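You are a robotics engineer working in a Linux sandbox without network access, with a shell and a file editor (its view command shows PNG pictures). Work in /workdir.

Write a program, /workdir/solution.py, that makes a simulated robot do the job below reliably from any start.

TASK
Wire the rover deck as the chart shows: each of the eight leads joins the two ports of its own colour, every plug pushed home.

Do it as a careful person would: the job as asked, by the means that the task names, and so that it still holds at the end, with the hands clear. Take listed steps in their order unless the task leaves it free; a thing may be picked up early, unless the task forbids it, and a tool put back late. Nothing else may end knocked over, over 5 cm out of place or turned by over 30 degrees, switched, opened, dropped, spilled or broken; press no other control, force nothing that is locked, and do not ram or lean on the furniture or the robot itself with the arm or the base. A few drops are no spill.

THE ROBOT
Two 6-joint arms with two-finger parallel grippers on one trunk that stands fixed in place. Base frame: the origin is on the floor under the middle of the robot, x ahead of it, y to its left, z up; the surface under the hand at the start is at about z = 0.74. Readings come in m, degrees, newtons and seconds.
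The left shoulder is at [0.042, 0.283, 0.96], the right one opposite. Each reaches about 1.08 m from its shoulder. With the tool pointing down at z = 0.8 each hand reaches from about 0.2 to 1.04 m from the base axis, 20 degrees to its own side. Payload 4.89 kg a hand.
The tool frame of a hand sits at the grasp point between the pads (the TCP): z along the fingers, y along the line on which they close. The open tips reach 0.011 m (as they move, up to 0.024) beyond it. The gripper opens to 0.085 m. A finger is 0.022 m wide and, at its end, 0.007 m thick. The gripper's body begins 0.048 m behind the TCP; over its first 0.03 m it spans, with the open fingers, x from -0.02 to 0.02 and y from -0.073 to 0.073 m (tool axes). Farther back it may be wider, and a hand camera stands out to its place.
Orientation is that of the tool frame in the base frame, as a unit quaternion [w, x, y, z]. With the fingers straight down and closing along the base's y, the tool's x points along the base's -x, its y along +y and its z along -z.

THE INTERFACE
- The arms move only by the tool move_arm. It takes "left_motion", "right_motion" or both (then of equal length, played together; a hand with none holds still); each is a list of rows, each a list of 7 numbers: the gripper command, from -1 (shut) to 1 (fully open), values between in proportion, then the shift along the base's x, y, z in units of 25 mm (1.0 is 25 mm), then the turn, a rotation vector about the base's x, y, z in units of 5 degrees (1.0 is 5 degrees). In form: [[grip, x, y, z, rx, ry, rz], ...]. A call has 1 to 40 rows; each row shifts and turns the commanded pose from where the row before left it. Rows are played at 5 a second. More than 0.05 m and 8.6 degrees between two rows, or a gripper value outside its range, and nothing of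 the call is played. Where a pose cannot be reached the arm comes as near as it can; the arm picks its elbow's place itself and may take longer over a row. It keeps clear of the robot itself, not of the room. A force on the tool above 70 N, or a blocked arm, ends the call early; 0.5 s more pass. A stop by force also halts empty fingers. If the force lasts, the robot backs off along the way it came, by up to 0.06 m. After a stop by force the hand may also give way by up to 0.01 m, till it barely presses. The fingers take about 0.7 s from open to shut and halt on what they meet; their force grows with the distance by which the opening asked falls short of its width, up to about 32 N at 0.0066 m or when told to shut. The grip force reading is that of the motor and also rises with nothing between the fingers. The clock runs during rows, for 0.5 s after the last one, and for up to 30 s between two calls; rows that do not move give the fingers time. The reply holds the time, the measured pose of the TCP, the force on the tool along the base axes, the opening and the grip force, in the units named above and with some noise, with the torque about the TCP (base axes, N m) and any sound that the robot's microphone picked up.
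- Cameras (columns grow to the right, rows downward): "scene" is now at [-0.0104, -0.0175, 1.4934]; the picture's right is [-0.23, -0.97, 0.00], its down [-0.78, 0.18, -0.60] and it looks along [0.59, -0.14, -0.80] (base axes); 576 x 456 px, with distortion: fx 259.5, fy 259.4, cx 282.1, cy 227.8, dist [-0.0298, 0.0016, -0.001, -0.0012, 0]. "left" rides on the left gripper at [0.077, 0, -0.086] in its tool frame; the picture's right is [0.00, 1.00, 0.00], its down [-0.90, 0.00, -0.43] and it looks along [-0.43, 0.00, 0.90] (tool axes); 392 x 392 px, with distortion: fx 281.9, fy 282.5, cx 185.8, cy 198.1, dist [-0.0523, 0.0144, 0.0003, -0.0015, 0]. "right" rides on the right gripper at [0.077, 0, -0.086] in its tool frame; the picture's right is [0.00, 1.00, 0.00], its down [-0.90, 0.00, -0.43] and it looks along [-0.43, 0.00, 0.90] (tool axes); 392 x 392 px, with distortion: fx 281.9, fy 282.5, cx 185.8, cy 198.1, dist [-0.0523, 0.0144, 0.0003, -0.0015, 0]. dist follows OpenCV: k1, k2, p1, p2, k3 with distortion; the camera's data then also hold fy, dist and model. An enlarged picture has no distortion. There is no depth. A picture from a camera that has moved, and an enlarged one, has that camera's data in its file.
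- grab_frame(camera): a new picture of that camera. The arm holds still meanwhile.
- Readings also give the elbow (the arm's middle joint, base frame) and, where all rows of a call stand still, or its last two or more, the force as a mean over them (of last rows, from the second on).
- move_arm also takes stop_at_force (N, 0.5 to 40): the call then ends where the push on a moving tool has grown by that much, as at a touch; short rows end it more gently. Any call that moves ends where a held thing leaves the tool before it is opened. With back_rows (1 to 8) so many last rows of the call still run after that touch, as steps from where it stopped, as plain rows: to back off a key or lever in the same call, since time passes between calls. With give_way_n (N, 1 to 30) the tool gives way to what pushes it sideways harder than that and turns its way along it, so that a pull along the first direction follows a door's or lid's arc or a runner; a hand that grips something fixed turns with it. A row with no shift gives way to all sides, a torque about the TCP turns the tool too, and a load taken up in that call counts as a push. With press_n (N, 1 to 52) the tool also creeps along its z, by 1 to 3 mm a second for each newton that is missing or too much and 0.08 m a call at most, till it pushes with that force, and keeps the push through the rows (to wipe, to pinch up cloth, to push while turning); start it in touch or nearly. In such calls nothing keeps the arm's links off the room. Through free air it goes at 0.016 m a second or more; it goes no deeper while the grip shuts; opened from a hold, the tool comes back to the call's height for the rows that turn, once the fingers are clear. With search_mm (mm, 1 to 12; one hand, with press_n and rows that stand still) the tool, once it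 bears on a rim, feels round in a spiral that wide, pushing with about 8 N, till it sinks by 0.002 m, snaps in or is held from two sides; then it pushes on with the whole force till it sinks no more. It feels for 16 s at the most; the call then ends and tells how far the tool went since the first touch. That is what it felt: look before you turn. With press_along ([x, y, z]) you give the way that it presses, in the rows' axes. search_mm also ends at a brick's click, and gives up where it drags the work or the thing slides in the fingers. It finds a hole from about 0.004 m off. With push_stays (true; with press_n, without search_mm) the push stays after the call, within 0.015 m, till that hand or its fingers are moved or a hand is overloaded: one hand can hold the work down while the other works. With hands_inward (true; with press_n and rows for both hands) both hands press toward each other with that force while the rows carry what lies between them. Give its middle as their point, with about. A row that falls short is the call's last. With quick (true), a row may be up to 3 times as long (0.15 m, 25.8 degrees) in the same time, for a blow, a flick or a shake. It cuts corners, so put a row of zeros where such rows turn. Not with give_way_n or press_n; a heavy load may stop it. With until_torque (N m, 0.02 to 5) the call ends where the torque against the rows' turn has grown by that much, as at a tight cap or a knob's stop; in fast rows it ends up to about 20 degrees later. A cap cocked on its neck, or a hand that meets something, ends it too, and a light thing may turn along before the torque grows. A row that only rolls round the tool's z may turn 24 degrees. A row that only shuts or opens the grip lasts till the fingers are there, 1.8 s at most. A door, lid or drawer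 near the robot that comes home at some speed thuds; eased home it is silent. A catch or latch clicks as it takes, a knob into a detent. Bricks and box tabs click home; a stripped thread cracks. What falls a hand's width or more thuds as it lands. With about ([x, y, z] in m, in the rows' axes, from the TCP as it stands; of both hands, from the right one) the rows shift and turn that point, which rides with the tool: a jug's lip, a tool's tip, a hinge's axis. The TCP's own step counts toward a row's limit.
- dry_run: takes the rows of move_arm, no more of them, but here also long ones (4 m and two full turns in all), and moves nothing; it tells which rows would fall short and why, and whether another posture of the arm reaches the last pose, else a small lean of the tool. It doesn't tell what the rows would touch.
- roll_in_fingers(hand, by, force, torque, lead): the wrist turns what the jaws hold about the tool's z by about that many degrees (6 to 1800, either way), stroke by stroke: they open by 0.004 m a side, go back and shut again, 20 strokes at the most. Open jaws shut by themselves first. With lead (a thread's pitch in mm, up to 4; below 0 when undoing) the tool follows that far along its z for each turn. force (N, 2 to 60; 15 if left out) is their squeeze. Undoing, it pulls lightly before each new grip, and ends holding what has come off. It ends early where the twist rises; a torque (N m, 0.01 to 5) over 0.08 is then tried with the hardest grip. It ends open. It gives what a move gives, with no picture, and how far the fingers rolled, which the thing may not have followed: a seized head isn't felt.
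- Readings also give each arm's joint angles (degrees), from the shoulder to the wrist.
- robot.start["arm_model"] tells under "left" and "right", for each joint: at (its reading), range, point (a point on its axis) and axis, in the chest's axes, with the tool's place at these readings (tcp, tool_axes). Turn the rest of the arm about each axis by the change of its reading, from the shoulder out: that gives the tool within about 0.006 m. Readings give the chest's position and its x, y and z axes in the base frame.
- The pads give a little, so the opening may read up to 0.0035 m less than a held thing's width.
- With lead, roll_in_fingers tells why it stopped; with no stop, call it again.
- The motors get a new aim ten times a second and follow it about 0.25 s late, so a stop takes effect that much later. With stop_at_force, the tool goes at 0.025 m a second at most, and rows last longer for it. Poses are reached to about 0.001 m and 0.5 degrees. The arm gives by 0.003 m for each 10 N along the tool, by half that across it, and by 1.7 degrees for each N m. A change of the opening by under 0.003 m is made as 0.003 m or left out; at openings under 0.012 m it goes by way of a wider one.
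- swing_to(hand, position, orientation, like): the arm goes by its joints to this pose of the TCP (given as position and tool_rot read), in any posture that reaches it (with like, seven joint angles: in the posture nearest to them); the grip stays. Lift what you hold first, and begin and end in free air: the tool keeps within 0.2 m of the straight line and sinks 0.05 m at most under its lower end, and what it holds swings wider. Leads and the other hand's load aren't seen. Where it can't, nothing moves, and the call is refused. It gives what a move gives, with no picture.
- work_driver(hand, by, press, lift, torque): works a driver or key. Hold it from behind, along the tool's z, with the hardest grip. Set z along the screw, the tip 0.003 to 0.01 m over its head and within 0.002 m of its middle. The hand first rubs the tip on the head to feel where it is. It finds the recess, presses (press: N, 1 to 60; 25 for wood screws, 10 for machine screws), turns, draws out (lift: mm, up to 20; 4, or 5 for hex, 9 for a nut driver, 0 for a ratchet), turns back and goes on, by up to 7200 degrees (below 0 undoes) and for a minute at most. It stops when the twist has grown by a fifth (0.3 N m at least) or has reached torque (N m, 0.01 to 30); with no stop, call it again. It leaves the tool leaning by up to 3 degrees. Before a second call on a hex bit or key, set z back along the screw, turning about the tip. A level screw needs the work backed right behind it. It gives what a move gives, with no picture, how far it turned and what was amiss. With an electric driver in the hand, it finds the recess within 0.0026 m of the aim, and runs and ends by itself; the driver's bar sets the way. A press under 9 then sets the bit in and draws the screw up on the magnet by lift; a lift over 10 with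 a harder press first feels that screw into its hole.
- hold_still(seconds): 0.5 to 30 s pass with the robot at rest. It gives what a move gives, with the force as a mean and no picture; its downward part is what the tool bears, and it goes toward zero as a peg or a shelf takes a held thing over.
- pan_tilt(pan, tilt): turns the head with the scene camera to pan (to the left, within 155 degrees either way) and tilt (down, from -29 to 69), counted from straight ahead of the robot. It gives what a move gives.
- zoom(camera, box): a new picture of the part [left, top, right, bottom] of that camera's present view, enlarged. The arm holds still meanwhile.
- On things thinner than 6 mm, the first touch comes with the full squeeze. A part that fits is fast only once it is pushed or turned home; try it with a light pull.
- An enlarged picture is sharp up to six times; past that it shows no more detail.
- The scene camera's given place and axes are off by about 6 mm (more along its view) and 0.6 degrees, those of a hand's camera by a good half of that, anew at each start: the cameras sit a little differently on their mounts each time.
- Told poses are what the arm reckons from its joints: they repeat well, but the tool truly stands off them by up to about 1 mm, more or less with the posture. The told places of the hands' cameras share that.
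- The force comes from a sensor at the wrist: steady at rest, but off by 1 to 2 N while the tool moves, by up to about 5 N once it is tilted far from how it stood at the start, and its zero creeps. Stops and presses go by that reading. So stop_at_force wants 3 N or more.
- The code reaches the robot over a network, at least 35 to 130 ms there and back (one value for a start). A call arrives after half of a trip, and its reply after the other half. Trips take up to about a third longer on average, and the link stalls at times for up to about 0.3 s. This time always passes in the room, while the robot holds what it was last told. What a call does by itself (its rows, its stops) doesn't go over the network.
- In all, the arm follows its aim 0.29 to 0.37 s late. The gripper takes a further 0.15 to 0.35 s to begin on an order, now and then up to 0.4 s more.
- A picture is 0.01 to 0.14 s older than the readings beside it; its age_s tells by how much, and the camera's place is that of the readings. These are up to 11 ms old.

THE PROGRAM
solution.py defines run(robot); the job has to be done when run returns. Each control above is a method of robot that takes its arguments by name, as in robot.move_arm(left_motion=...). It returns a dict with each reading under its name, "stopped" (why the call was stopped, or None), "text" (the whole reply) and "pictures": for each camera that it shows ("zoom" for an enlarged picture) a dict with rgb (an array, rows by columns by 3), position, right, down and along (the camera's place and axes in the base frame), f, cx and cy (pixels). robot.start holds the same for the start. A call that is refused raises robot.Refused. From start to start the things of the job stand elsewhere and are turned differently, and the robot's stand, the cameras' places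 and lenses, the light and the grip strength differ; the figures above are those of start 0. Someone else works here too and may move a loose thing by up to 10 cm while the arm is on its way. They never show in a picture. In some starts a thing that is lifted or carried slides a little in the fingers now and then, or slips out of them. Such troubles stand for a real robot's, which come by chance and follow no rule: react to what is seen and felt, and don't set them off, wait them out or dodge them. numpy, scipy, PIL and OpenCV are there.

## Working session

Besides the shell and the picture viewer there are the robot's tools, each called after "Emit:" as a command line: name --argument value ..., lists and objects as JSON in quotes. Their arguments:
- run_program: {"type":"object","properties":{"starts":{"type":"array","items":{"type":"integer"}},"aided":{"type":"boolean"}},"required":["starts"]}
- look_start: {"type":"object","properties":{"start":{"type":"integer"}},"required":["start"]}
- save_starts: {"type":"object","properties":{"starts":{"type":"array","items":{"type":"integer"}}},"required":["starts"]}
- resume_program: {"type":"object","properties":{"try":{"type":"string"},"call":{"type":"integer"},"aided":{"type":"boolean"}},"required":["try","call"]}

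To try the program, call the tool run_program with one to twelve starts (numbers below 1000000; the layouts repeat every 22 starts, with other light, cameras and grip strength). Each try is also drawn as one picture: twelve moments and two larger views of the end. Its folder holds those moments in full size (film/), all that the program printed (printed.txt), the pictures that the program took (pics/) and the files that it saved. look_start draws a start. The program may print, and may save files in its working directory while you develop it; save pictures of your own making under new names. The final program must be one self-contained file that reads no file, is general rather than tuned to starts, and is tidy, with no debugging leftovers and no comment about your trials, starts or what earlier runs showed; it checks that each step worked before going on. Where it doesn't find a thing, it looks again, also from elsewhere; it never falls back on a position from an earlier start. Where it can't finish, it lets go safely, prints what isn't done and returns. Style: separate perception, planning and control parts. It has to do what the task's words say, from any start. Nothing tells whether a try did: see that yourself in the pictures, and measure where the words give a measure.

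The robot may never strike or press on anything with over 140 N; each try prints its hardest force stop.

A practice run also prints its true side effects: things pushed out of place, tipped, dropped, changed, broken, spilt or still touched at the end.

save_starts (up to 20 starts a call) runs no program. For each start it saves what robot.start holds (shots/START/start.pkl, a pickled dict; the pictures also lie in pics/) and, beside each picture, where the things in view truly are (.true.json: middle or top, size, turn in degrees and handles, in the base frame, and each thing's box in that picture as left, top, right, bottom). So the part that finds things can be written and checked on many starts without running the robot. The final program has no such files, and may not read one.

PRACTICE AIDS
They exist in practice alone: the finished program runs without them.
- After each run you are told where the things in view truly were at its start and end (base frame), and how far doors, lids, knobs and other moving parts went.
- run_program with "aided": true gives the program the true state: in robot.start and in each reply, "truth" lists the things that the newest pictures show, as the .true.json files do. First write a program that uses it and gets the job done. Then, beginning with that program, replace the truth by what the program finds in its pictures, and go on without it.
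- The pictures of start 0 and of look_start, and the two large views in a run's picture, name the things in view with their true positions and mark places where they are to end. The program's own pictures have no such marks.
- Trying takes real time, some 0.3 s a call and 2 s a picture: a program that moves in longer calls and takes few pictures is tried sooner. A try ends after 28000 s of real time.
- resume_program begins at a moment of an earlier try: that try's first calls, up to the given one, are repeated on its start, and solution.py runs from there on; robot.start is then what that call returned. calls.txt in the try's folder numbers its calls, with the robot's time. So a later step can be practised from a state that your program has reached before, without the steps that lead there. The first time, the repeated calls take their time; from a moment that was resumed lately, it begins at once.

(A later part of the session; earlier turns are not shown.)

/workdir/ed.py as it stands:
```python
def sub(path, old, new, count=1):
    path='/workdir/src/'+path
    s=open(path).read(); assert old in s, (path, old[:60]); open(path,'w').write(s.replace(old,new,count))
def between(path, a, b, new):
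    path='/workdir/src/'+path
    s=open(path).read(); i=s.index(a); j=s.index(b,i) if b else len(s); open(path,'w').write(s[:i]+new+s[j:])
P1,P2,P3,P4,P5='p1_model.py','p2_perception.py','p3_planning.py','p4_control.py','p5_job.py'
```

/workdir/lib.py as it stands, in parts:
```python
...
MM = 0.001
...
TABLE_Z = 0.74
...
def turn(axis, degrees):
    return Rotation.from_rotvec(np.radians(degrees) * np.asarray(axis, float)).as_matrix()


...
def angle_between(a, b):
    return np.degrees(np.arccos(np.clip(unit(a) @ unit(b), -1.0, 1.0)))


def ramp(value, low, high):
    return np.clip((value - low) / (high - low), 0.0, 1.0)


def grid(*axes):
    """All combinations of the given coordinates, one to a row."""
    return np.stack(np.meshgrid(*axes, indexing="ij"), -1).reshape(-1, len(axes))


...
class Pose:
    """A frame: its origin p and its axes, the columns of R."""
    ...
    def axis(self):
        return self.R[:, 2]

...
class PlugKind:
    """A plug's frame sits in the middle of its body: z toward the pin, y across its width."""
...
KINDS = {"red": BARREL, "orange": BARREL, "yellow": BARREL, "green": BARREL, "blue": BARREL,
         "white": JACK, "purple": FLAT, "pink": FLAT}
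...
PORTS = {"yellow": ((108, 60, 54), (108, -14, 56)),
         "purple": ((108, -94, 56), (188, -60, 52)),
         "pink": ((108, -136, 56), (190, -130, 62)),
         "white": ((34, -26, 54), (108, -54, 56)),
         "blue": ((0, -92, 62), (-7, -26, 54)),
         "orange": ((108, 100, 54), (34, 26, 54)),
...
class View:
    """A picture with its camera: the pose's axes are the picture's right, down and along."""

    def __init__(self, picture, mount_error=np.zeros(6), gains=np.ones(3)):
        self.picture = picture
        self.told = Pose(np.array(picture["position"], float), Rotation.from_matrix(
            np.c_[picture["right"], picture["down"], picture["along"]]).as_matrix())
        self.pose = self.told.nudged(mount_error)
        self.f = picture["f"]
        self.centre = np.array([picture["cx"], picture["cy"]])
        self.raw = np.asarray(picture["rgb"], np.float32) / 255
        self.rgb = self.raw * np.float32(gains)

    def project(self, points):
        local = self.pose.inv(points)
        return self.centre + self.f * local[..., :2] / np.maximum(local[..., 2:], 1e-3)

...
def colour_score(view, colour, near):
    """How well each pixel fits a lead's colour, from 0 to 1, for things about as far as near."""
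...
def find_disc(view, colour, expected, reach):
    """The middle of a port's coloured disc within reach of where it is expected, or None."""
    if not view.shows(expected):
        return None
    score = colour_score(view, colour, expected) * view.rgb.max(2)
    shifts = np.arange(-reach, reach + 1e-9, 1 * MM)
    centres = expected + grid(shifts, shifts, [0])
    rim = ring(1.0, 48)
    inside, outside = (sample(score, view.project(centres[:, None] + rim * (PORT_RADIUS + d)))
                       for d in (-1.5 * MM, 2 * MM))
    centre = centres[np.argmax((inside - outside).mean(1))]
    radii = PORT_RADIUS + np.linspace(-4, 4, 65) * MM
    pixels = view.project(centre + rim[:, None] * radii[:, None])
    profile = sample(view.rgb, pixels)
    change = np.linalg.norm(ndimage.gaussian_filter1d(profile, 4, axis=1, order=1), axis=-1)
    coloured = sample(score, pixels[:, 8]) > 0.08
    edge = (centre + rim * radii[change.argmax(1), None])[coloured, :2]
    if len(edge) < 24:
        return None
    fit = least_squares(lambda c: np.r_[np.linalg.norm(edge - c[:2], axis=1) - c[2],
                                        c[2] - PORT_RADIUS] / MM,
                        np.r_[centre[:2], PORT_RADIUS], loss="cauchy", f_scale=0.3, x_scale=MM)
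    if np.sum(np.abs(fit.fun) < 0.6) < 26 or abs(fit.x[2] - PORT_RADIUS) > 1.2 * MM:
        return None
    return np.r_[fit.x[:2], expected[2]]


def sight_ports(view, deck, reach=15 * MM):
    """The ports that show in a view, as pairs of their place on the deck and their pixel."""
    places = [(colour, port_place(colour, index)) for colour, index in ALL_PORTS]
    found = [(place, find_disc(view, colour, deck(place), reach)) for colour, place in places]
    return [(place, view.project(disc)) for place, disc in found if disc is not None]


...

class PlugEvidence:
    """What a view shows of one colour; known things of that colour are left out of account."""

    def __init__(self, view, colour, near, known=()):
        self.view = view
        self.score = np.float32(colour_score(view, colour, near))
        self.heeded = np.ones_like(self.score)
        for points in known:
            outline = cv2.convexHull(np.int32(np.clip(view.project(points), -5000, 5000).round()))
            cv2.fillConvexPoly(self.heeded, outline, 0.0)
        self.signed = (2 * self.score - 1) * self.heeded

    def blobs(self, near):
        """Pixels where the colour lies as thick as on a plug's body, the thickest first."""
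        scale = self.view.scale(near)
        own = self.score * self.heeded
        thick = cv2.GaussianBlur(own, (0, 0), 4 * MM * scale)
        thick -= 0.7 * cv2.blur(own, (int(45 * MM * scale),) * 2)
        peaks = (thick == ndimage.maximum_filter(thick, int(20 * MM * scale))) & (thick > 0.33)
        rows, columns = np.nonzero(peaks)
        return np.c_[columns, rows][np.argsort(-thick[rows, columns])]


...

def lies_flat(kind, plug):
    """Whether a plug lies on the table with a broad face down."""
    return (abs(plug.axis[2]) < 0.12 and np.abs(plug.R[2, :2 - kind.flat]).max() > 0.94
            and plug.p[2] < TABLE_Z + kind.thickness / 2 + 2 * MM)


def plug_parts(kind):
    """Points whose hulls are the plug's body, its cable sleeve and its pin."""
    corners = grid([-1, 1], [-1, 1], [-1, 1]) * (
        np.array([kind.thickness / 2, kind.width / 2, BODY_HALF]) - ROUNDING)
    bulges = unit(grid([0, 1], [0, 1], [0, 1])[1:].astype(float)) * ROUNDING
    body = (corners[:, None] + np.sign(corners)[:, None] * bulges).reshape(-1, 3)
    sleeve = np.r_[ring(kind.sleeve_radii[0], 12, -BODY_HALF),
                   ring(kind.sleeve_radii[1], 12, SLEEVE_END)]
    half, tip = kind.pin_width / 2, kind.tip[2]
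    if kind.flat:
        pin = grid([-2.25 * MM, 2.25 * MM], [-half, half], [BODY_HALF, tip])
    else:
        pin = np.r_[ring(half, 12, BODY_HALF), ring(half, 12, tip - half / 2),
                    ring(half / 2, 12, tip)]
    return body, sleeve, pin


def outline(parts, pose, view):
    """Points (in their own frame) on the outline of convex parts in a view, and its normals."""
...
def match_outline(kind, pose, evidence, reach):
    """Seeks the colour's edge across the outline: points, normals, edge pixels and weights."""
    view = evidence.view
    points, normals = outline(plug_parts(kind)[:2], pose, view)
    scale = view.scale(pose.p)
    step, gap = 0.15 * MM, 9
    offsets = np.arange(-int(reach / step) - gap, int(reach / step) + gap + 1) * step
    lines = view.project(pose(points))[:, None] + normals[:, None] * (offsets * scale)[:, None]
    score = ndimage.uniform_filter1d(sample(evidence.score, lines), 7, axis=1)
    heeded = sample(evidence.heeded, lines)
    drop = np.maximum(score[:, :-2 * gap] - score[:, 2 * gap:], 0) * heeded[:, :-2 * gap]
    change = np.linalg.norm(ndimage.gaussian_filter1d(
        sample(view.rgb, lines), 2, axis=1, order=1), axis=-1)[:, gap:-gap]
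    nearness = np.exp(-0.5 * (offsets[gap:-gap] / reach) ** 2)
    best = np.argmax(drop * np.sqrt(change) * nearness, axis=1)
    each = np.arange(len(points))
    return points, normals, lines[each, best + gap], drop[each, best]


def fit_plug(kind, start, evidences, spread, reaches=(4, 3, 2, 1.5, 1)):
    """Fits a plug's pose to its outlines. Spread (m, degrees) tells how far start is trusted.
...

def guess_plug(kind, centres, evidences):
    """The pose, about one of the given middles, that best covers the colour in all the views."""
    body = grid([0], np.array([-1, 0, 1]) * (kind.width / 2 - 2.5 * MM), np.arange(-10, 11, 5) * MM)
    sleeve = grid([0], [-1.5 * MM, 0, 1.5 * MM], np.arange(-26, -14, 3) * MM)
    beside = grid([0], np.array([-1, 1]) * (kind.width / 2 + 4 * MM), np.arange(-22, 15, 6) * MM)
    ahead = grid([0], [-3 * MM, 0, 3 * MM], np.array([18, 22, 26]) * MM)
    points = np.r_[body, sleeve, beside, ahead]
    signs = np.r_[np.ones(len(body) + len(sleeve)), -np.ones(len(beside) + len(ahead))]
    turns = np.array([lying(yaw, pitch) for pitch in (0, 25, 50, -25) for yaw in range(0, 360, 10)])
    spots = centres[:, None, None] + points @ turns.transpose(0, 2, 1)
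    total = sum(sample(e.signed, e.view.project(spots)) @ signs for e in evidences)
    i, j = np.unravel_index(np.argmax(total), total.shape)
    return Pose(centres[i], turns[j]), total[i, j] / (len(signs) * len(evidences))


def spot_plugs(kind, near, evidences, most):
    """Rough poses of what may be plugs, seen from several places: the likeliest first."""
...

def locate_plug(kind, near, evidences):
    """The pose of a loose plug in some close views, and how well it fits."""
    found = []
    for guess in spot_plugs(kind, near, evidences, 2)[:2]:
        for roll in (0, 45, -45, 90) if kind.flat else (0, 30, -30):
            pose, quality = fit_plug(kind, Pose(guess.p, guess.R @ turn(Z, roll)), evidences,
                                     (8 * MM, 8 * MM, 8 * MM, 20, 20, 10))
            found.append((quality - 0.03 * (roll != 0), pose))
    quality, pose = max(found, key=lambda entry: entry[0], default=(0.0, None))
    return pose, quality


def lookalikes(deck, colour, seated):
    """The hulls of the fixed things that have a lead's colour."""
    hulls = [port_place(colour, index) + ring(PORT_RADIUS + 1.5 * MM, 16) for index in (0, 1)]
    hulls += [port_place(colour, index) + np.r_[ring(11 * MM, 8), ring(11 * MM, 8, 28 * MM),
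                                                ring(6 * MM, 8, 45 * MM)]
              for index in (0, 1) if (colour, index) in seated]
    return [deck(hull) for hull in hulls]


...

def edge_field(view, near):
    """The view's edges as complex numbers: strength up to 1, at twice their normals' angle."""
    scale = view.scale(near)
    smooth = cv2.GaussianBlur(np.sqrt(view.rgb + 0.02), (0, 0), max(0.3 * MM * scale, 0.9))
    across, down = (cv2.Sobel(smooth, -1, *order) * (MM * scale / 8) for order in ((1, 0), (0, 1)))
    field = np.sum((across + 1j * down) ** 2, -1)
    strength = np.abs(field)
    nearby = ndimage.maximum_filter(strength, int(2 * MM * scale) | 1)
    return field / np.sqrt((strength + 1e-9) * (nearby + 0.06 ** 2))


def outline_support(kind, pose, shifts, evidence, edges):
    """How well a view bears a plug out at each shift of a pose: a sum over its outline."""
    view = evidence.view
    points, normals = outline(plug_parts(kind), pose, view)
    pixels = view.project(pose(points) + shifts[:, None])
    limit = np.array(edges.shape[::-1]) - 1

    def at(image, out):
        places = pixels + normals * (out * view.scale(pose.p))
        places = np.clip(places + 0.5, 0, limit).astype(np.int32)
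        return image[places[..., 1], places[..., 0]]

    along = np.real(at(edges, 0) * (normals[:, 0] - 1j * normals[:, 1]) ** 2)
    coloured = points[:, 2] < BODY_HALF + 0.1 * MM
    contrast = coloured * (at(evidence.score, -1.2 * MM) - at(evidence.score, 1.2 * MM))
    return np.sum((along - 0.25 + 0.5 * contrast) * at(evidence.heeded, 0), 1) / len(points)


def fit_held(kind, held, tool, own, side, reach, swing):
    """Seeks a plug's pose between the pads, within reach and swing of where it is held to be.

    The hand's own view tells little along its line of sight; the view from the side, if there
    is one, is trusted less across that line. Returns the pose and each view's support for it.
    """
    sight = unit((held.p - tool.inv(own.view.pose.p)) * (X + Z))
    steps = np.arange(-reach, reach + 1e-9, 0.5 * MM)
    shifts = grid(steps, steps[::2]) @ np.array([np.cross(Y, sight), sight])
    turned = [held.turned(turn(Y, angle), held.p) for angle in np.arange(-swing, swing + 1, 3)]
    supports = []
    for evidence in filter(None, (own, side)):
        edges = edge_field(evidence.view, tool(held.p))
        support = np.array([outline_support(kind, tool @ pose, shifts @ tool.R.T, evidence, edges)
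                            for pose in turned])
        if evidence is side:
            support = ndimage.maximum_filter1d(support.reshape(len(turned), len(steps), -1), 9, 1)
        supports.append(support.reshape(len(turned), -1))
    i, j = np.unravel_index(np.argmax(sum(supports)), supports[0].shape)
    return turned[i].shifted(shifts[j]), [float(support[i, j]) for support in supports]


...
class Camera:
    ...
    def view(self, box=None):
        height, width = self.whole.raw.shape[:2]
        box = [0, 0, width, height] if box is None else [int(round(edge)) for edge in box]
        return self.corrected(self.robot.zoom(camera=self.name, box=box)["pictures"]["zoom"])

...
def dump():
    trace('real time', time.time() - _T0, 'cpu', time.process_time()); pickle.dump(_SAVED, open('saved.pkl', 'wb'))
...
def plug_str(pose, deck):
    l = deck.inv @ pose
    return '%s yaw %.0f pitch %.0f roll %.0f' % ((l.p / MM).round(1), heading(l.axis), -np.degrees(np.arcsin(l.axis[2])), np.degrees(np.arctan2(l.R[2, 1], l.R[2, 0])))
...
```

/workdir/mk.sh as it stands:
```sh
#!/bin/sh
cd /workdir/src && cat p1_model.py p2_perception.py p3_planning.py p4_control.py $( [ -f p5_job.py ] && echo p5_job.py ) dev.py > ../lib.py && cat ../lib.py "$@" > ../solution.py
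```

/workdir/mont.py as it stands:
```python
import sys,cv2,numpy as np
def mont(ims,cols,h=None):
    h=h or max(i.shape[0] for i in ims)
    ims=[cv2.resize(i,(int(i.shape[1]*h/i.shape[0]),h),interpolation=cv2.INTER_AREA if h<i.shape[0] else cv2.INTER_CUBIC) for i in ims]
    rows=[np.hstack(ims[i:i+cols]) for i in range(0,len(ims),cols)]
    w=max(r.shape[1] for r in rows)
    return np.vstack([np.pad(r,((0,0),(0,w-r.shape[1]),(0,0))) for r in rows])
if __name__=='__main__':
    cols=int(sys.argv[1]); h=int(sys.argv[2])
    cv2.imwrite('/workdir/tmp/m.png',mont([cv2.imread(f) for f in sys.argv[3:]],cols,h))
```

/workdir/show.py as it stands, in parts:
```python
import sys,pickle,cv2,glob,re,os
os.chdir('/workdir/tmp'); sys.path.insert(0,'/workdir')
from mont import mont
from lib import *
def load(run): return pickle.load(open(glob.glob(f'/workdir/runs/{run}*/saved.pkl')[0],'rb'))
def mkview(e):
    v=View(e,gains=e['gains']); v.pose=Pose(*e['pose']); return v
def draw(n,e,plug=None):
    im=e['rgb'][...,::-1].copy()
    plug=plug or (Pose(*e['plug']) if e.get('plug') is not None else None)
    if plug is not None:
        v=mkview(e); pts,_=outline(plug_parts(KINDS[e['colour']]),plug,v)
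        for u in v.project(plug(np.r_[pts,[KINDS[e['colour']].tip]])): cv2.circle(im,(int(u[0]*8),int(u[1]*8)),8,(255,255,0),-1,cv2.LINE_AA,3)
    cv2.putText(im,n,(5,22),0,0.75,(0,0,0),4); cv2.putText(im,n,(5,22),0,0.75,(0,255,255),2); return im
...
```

View /workdir/tmp/m.png

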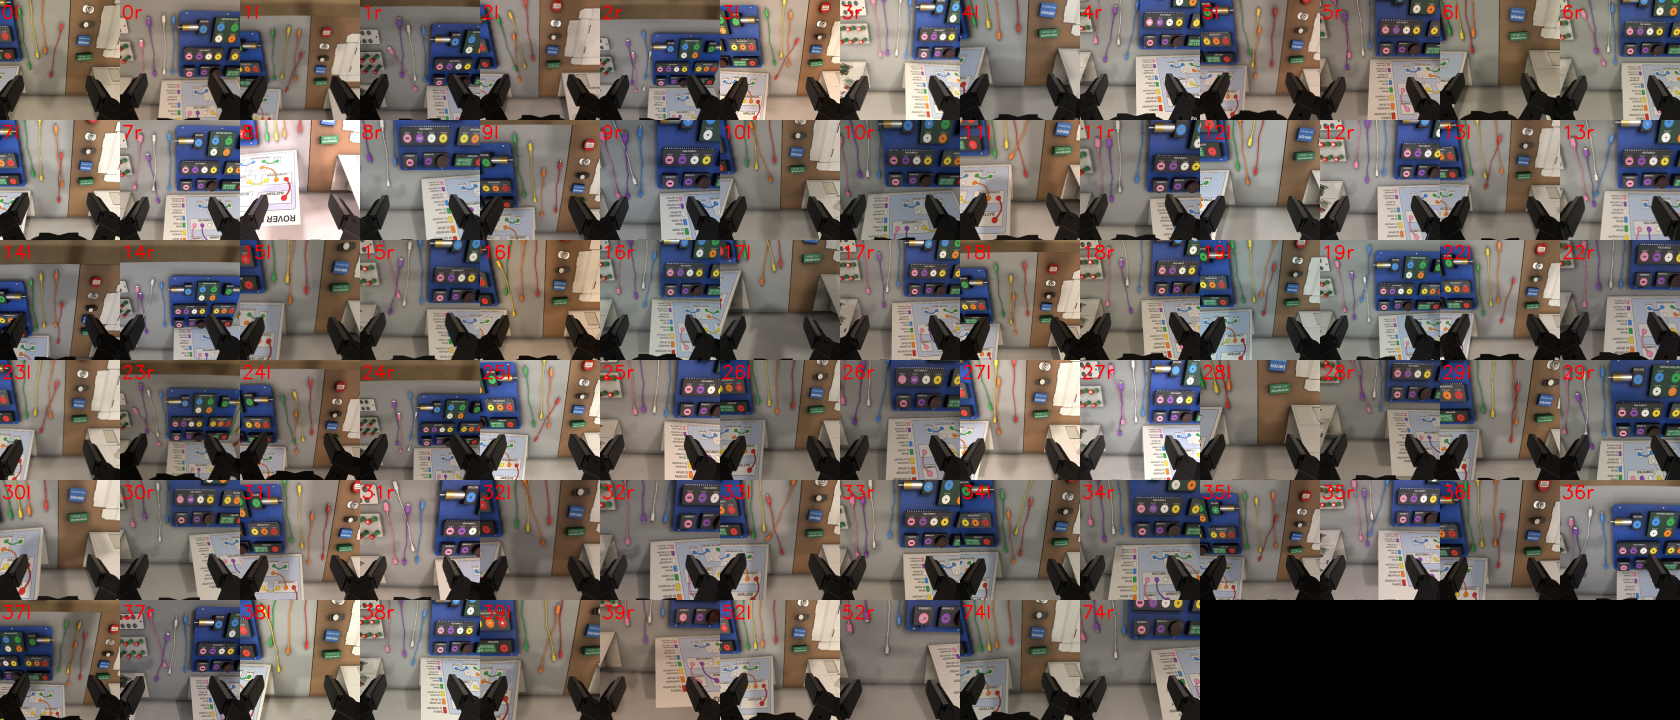

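```bash
cd /workdir && cat > e.py <<'E'
from ed import *
sub(P2,'''        self.rgb = self.raw * np.float32(gains)
''','''        glare = 2 * max(float(np.percentile(self.raw[::8, ::8].mean(2), 70)) - 0.75, 0)
        self.rgb = self.raw * np.float32(gains) * (1 + glare * ramp(self.raw, 0.95, 1))
''')
sub(P2,'''    """A picture with its camera: the pose's axes are the picture's right, down and along."""
''','''    """A picture with its camera: the pose's axes are the picture's right, down and along.

    In a very bright picture, a channel at its limit is taken to be brighter than it reads.
    """
''')
sub(P2,"shifts = np.arange(-reach, reach + 1e-9, 1 * MM)","shifts = np.arange(-reach, reach + 1e-9, 1.5 * MM)")
sub(P2,"def sight_ports(view, deck, reach=15 * MM):","def sight_ports(view, deck, reach=36 * MM):")
between(P2,"def lies_flat","def plug_parts",'''def lies_flat(kind, plug):
    """Whether a plug lies on the table with a broad face down."""
    return (abs(plug.axis[2]) < 0.12 and np.abs(plug.R[2, :2 - kind.flat]).max() > 0.85
            and plug.p[2] < TABLE_Z + kind.thickness / 2 + 2 * MM)


''')
sub(P2,"def guess_plug(kind, centres, evidences):","def guess_plug(kind, centres, evidences, pitches=(0, 25, 50, -25)):")
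sub(P2,"for pitch in (0, 25, 50, -25) for yaw","for pitch in pitches for yaw")
between(P2,"def locate_plug","def lookalikes",'''def locate_plug(kind, near, evidences):
    """The pose of a loose plug in some close views, and how well it fits."""
    starts = []
    for guess in spot_plugs(kind, near, evidences, 2)[:2]:
        starts += [(Pose(guess.p, guess.R @ turn(Z, roll)), -0.03 * (roll != 0))
                   for roll in ((0, 45, -45, 90) if kind.flat else (0, 30, -30))]
        steps = np.arange(-9, 10, 3) * MM
        below = grid(guess.p[0] + steps, guess.p[1] + steps, [TABLE_Z + kind.thickness / 2])
        starts.append((guess_plug(kind, below, evidences, [0])[0], 0.0))
    found = []
    for start, handicap in starts:
        pose, share = fit_plug(kind, start, evidences, (8 * MM, 8 * MM, 8 * MM, 20, 20, 10))
        support = np.mean([outline_support(kind, pose, np.zeros((1, 3)), e) for e in evidences])
        found.append(((share + support) / 2 + handicap, pose))
    quality, pose = max(found, key=lambda entry: entry[0], default=(0.0, None))
    return pose, quality


''')
sub(P2,'''        self.signed = (2 * self.score - 1) * self.heeded
''','''        self.signed = (2 * self.score - 1) * self.heeded
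        self.edges = edge_field(view, near)
''')
sub(P2,"def outline_support(kind, pose, shifts, evidence, edges):","def outline_support(kind, pose, shifts, evidence):")
sub(P2,'''    view = evidence.view
    points, normals = outline(plug_parts(kind), pose, view)
    pixels = view.project(pose(points) + shifts[:, None])''','''    view, edges = evidence.view, evidence.edges
    points, normals = outline(plug_parts(kind), pose, view)
    pixels = view.project(pose(points) + shifts[:, None])''')
sub(P2,'''        edges = edge_field(evidence.view, tool(held.p))
''','')
sub(P2,"shifts @ tool.R.T, evidence, edges)","shifts @ tool.R.T, evidence)")
s=open('/workdir/src/'+P2).read(); i=s.index("def edge_field"); j=s.index("def outline_support"); ef=s[i:j]; s=s[:i]+s[j:]
k=s.index("class PlugEvidence"); open('/workdir/src/'+P2,'w').write(s[:k]+ef+s[k:])
E
python3 e.py && ./mk.sh && cat > t_loc.py <<'E'
from show import *
import time, multiprocessing as mp
def job(a):
    run,n,es=a; e=es[0]; deck=Pose(*e['deck']); c=e['colour']; kind=KINDS[c]
    known=lookalikes(deck,c,e['seated']); t0=time.time()
    ev=[PlugEvidence(mkview(x),c,e['near'],known) for x in es]
    p,q=locate_plug(kind,e['near'],ev); old=e['plug'] and Pose(*e['plug'])
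    ch=p is not None and old is not None and (np.linalg.norm(p.p-old.p)>2.5*MM or angle_between(p.axis,old.axis)>10)
    return run[4:],n,c,q,p and plug_str(p,deck),ch and plug_str(old,deck),time.time()-t0, p and (p.p,p.R)
jobs=[]
for run in sys.argv[1:]:
    d=load(run)
    for n in d:
        if n.endswith('close0'): jobs.append((run,n[:-7],[d[k] for k in (n,n[:-1]+'1',n[:-1]+'2') if k in d]))
with mp.Pool(2) as P: R=P.map(job,jobs)
pickle.dump(R,open('loc.pkl','wb'))
print(len(R),'mean time',np.mean([r[6] for r in R]))
for c in PORTS: print(c,sorted(int(r[3]*100) for r in R if r[2]==c))
for r in R:
    if r[5] and r[3]>0.5: print(re.sub(' +',' ','%s %s %s %.2f %s <- %s'%r[:6]))
E
OMP_NUM_THREADS=1 python3 t_loc.py 012_start30 012_start2 012_start4
```

```text
125 mean time 0.3253892784118652
yellow [89, 90, 91, 92, 93, 93]
purple [80, 81, 82, 84, 84, 84, 85, 85, 85, 86, 87, 87, 87]
pink [79, 81, 82, 84, 84, 86, 86, 88, 88]
white [38, 38, 39, 39, 39, 39, 40, 40, 41, 50, 53, 54, 54, 57, 57, 57, 58, 60, 64, 66, 67, 69, 70, 71, 71, 71, 72, 72, 73, 73, 73, 73, 73, 73, 73, 73, 73, 74, 74, 74, 79, 83, 83, 83, 85, 89, 92]
blue [0, 0, 0, 83, 87, 89, 90, 90, 90, 91, 91, 91, 91, 91, 93, 93]
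orange [84, 86, 87, 88, 89, 89, 90, 91, 91]
red [59, 60, 61, 83, 84, 85, 85, 86, 87, 87, 88, 91]
green [80, 81, 81, 84, 84, 85, 85, 86, 86, 86, 86, 88, 88]
start30 043 yellow 0.93 [ 84.2 238.3 10.4] yaw 106 pitch 30 roll 0 <- [ 84.3 238.2 9.3] yaw 107 pitch 19 roll 0
start30 485 white 0.83 [ 0.8 -215. 5.9] yaw -113 pitch 2 roll -1 <- [ 1.1 -214.2 9. ] yaw -114 pitch -30 roll -3
start30 489 white 0.66 [ 151.8 -272.4 5.2] yaw 55 pitch 3 roll 6 <- [ 151.1 -272.8 10.4] yaw 56 pitch -17 roll -2
start30 526 white 0.83 [ 105.1 -262. 3.2] yaw 87 pitch 5 roll 2 <- [ 104.7 -262.4 6.4] yaw 90 pitch -22 roll 2
start4 319 blue 0.93 [ -9.2 -255.4 4.6] yaw -106 pitch 12 roll -2 <- [ -9.3 -255.2 6.9] yaw -108 pitch -3 roll -2
start4 459 orange 0.88 [141.1 282.9 4.1] yaw -79 pitch -2 roll -6 <- [140.7 283.9 6.8] yaw -82 pitch -35 roll -5
start4 524 red 0.59 [-38.9 460.5 15.7] yaw -78 pitch 54 roll -13 <- [-67.5 461.9 14.3] yaw -85 pitch 50 roll -2
start4 528 red 0.91 [-85.6 314.9 8.6] yaw -92 pitch 6 roll 12 <- [-85.9 314.9 12.9] yaw -88 pitch 31 roll -22
start4 541 red 0.86 [-95.4 306.3 9.1] yaw -100 pitch 8 roll 10 <- [-95.5 306.3 11.1] yaw -97 pitch 27 roll -23
```

```bash
cd /workdir && python3 - <<'E'
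from show import *
R=pickle.load(open('loc.pkl','rb')); ims=[]; seen=[]; D={}
for r in sorted(R,key=lambda r:r[3]):
    if r[2]=='white' and r[3]>0.49:
        p=r[7][0]
        if any(np.linalg.norm(p-q)<0.01 for q in seen): continue
        seen.append(p); d=D.setdefault(r[0],None) or load('012_'+r[0]); D[r[0]]=d
        ims.append(draw('%s %s %.2f'%(r[0][5:],r[1],r[3]),d[r[1]+'_close0'],Pose(*r[7])))
cv2.imwrite('m.png',mont(ims,7,230))
print([ (r[1],int(r[3]*100),r[4][:22]) for r in R if r[2]=='white' and 0.68<r[3]<0.75][:8])
E
```

```text
[('428', 69, '[  59.4 -229.5    3.8]'), ('452', 73, '[ 155.7 -285.6    5. ]'), ('251', 73, '[  41.  -186.1    4.4]'), ('262', 71, '[  43.2 -185.7    5.7]'), ('273', 73, '[  44.7 -188.5    4.9]'), ('281', 70, '[  44.7 -189.3    6.2]'), ('304', 73, '[  47.  -189.     5.4]'), ('315', 72, '[  49.4 -187.6    4.8]')]
```

View /workdir/tmp/m.png

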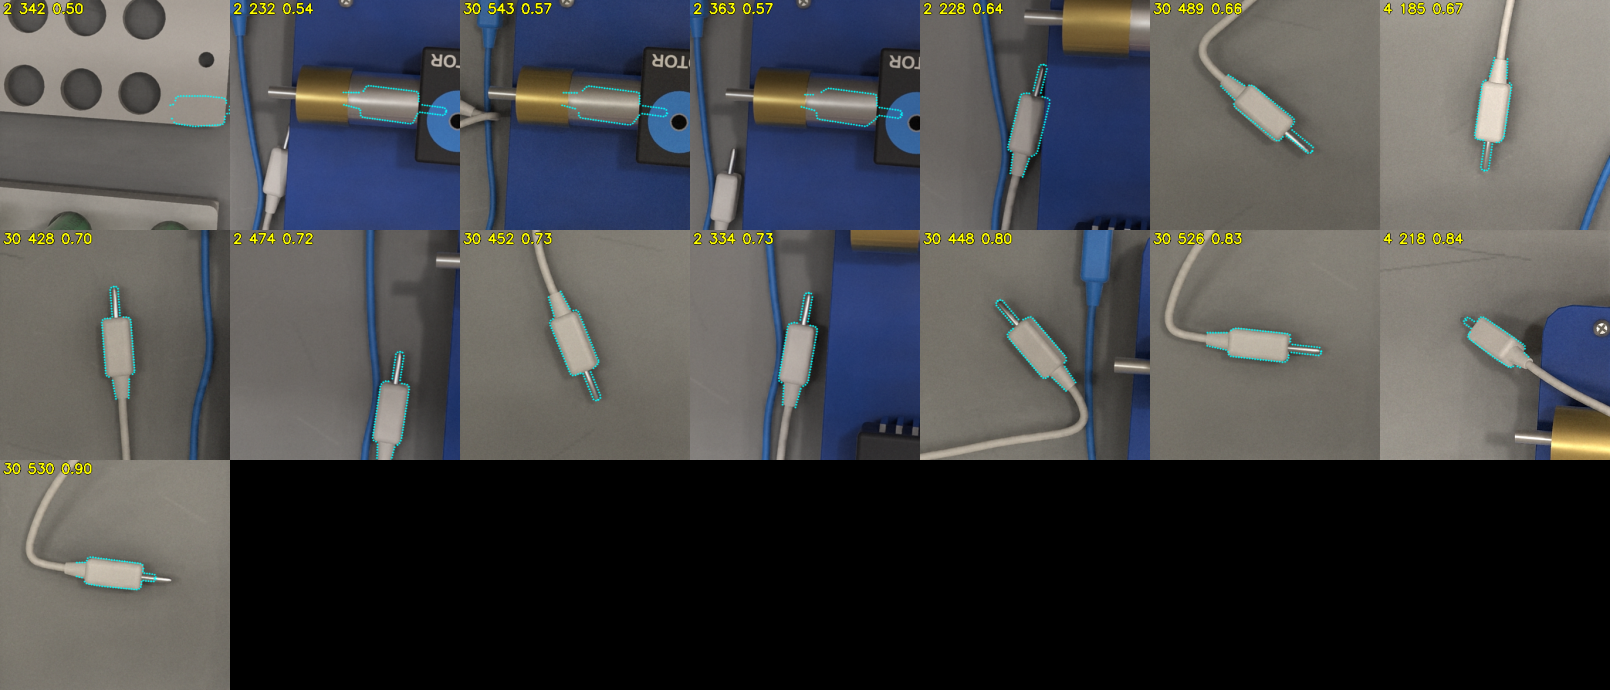

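```bash
cd /workdir && cat > t_w.py <<'E'
from show import *
R=pickle.load(open('loc.pkl','rb')); D={r:load('012_'+r) for r in ('start30','start4')}
cases=[r for r in R if (r[0],r[1]) in (('start30','489'),('start4','185'),('start30','428'),('start30','452'),('start30','448'),('start30','526'),('start4','218'))]
E=[]
for r in cases:
    d=D[r[0]]; es=[d[r[1]+'_close%d'%i] for i in (0,1)]
    E.append([PlugEvidence(mkview(x),'white',x['near']) for x in es])
for w,sl,pw in ((12,(4,2.8),3.5),(11,(4,2.8),3.5),(10,(4,2.8),3.5),(11,(3.3,2.2),3.5),(11,(3.6,2.5),3.5),(11,(3.6,2.5),2.8),(12,(3.6,2.5),2.8),(12,(3.6,2.5),2.2)):
    k=PlugKind(w*MM,w*MM,14*MM,pw*MM,tuple(np.array(sl)*MM)); out=[]
    for r,ev in zip(cases,E):
        p,s=fit_plug(k,Pose(*r[7]),ev,(8*MM,)*3+(20,20,10)); out.append((s,np.mean([outline_support(k,p,np.zeros((1,3)),e) for e in ev]),(p.p[2]-.74)/MM))
    print(w,sl,pw,*np.array(out).T.round(2))
im=D['start4']['185_close0']; v=mkview(im); p=Pose(*[r for r in cases if r[1]=='185'][0][7]); c=v.project(p.p).astype(int)
a=draw('',im,p)[c[1]-170:c[1]+170,c[0]-80:c[0]+80]; b=im['rgb'][c[1]-170:c[1]+170,c[0]-80:c[0]+80,::-1]; s=np.uint8(255*colour_score(v,'white',p.p))[c[1]-170:c[1]+170,c[0]-80:c[0]+80]
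cv2.imwrite('m.png',cv2.resize(np.hstack([a,b,np.dstack([s]*3)]),None,fx=2,fy=2))
E
python3 t_w.py
```

```text
12 (4, 2.8) 3.5 [0.79 0.87 0.79 0.81 0.94 0.81 0.93] [0.59 0.72 0.6  0.51 0.73 0.57 0.75] [ 3.75  5.28  4.34  6.49  3.64  4.35 16.57]
11 (4, 2.8) 3.5 [0.91 0.8  0.92 0.91 0.96 0.92 0.88] [0.62 0.58 0.62 0.53 0.76 0.59 0.54] [ 7.36  7.74  7.72 10.09  4.38  7.79 18.22]
10 (4, 2.8) 3.5 [0.88 0.86 0.84 0.96 0.98 0.94 0.92] [0.65 0.55 0.56 0.59 0.74 0.7  0.5 ] [ 8.57 11.01  8.65  8.36  5.68  9.32 17.76]
11 (3.3, 2.2) 3.5 [0.97 0.81 0.97 0.95 0.96 0.98 0.9 ] [0.67 0.53 0.64 0.5  0.71 0.62 0.55] [ 7.28  8.08  7.64 10.46  4.97  7.71 19.08]
11 (3.6, 2.5) 3.5 [0.96 0.81 0.97 0.96 0.96 0.97 0.9 ] [0.67 0.57 0.64 0.53 0.74 0.62 0.56] [ 7.34  7.74  7.68 10.45  4.89  7.8  18.57]
11 (3.6, 2.5) 2.8 [0.96 0.81 0.97 0.96 0.96 0.97 0.9 ] [0.69 0.6  0.68 0.55 0.74 0.64 0.56] [ 7.34  7.74  7.68 10.45  4.89  7.8  18.57]
12 (3.6, 2.5) 2.8 [0.81 0.88 0.81 0.8  0.94 0.79 0.92] [0.6  0.75 0.59 0.54 0.72 0.56 0.74] [ 4.    5.27  4.6   6.6   3.91  4.54 16.9 ]
12 (3.6, 2.5) 2.2 [0.81 0.88 0.81 0.8  0.94 0.79 0.92] [0.65 0.77 0.62 0.58 0.76 0.62 0.77] [ 4.    5.27  4.6   6.6   3.91  4.54 16.9 ]
```

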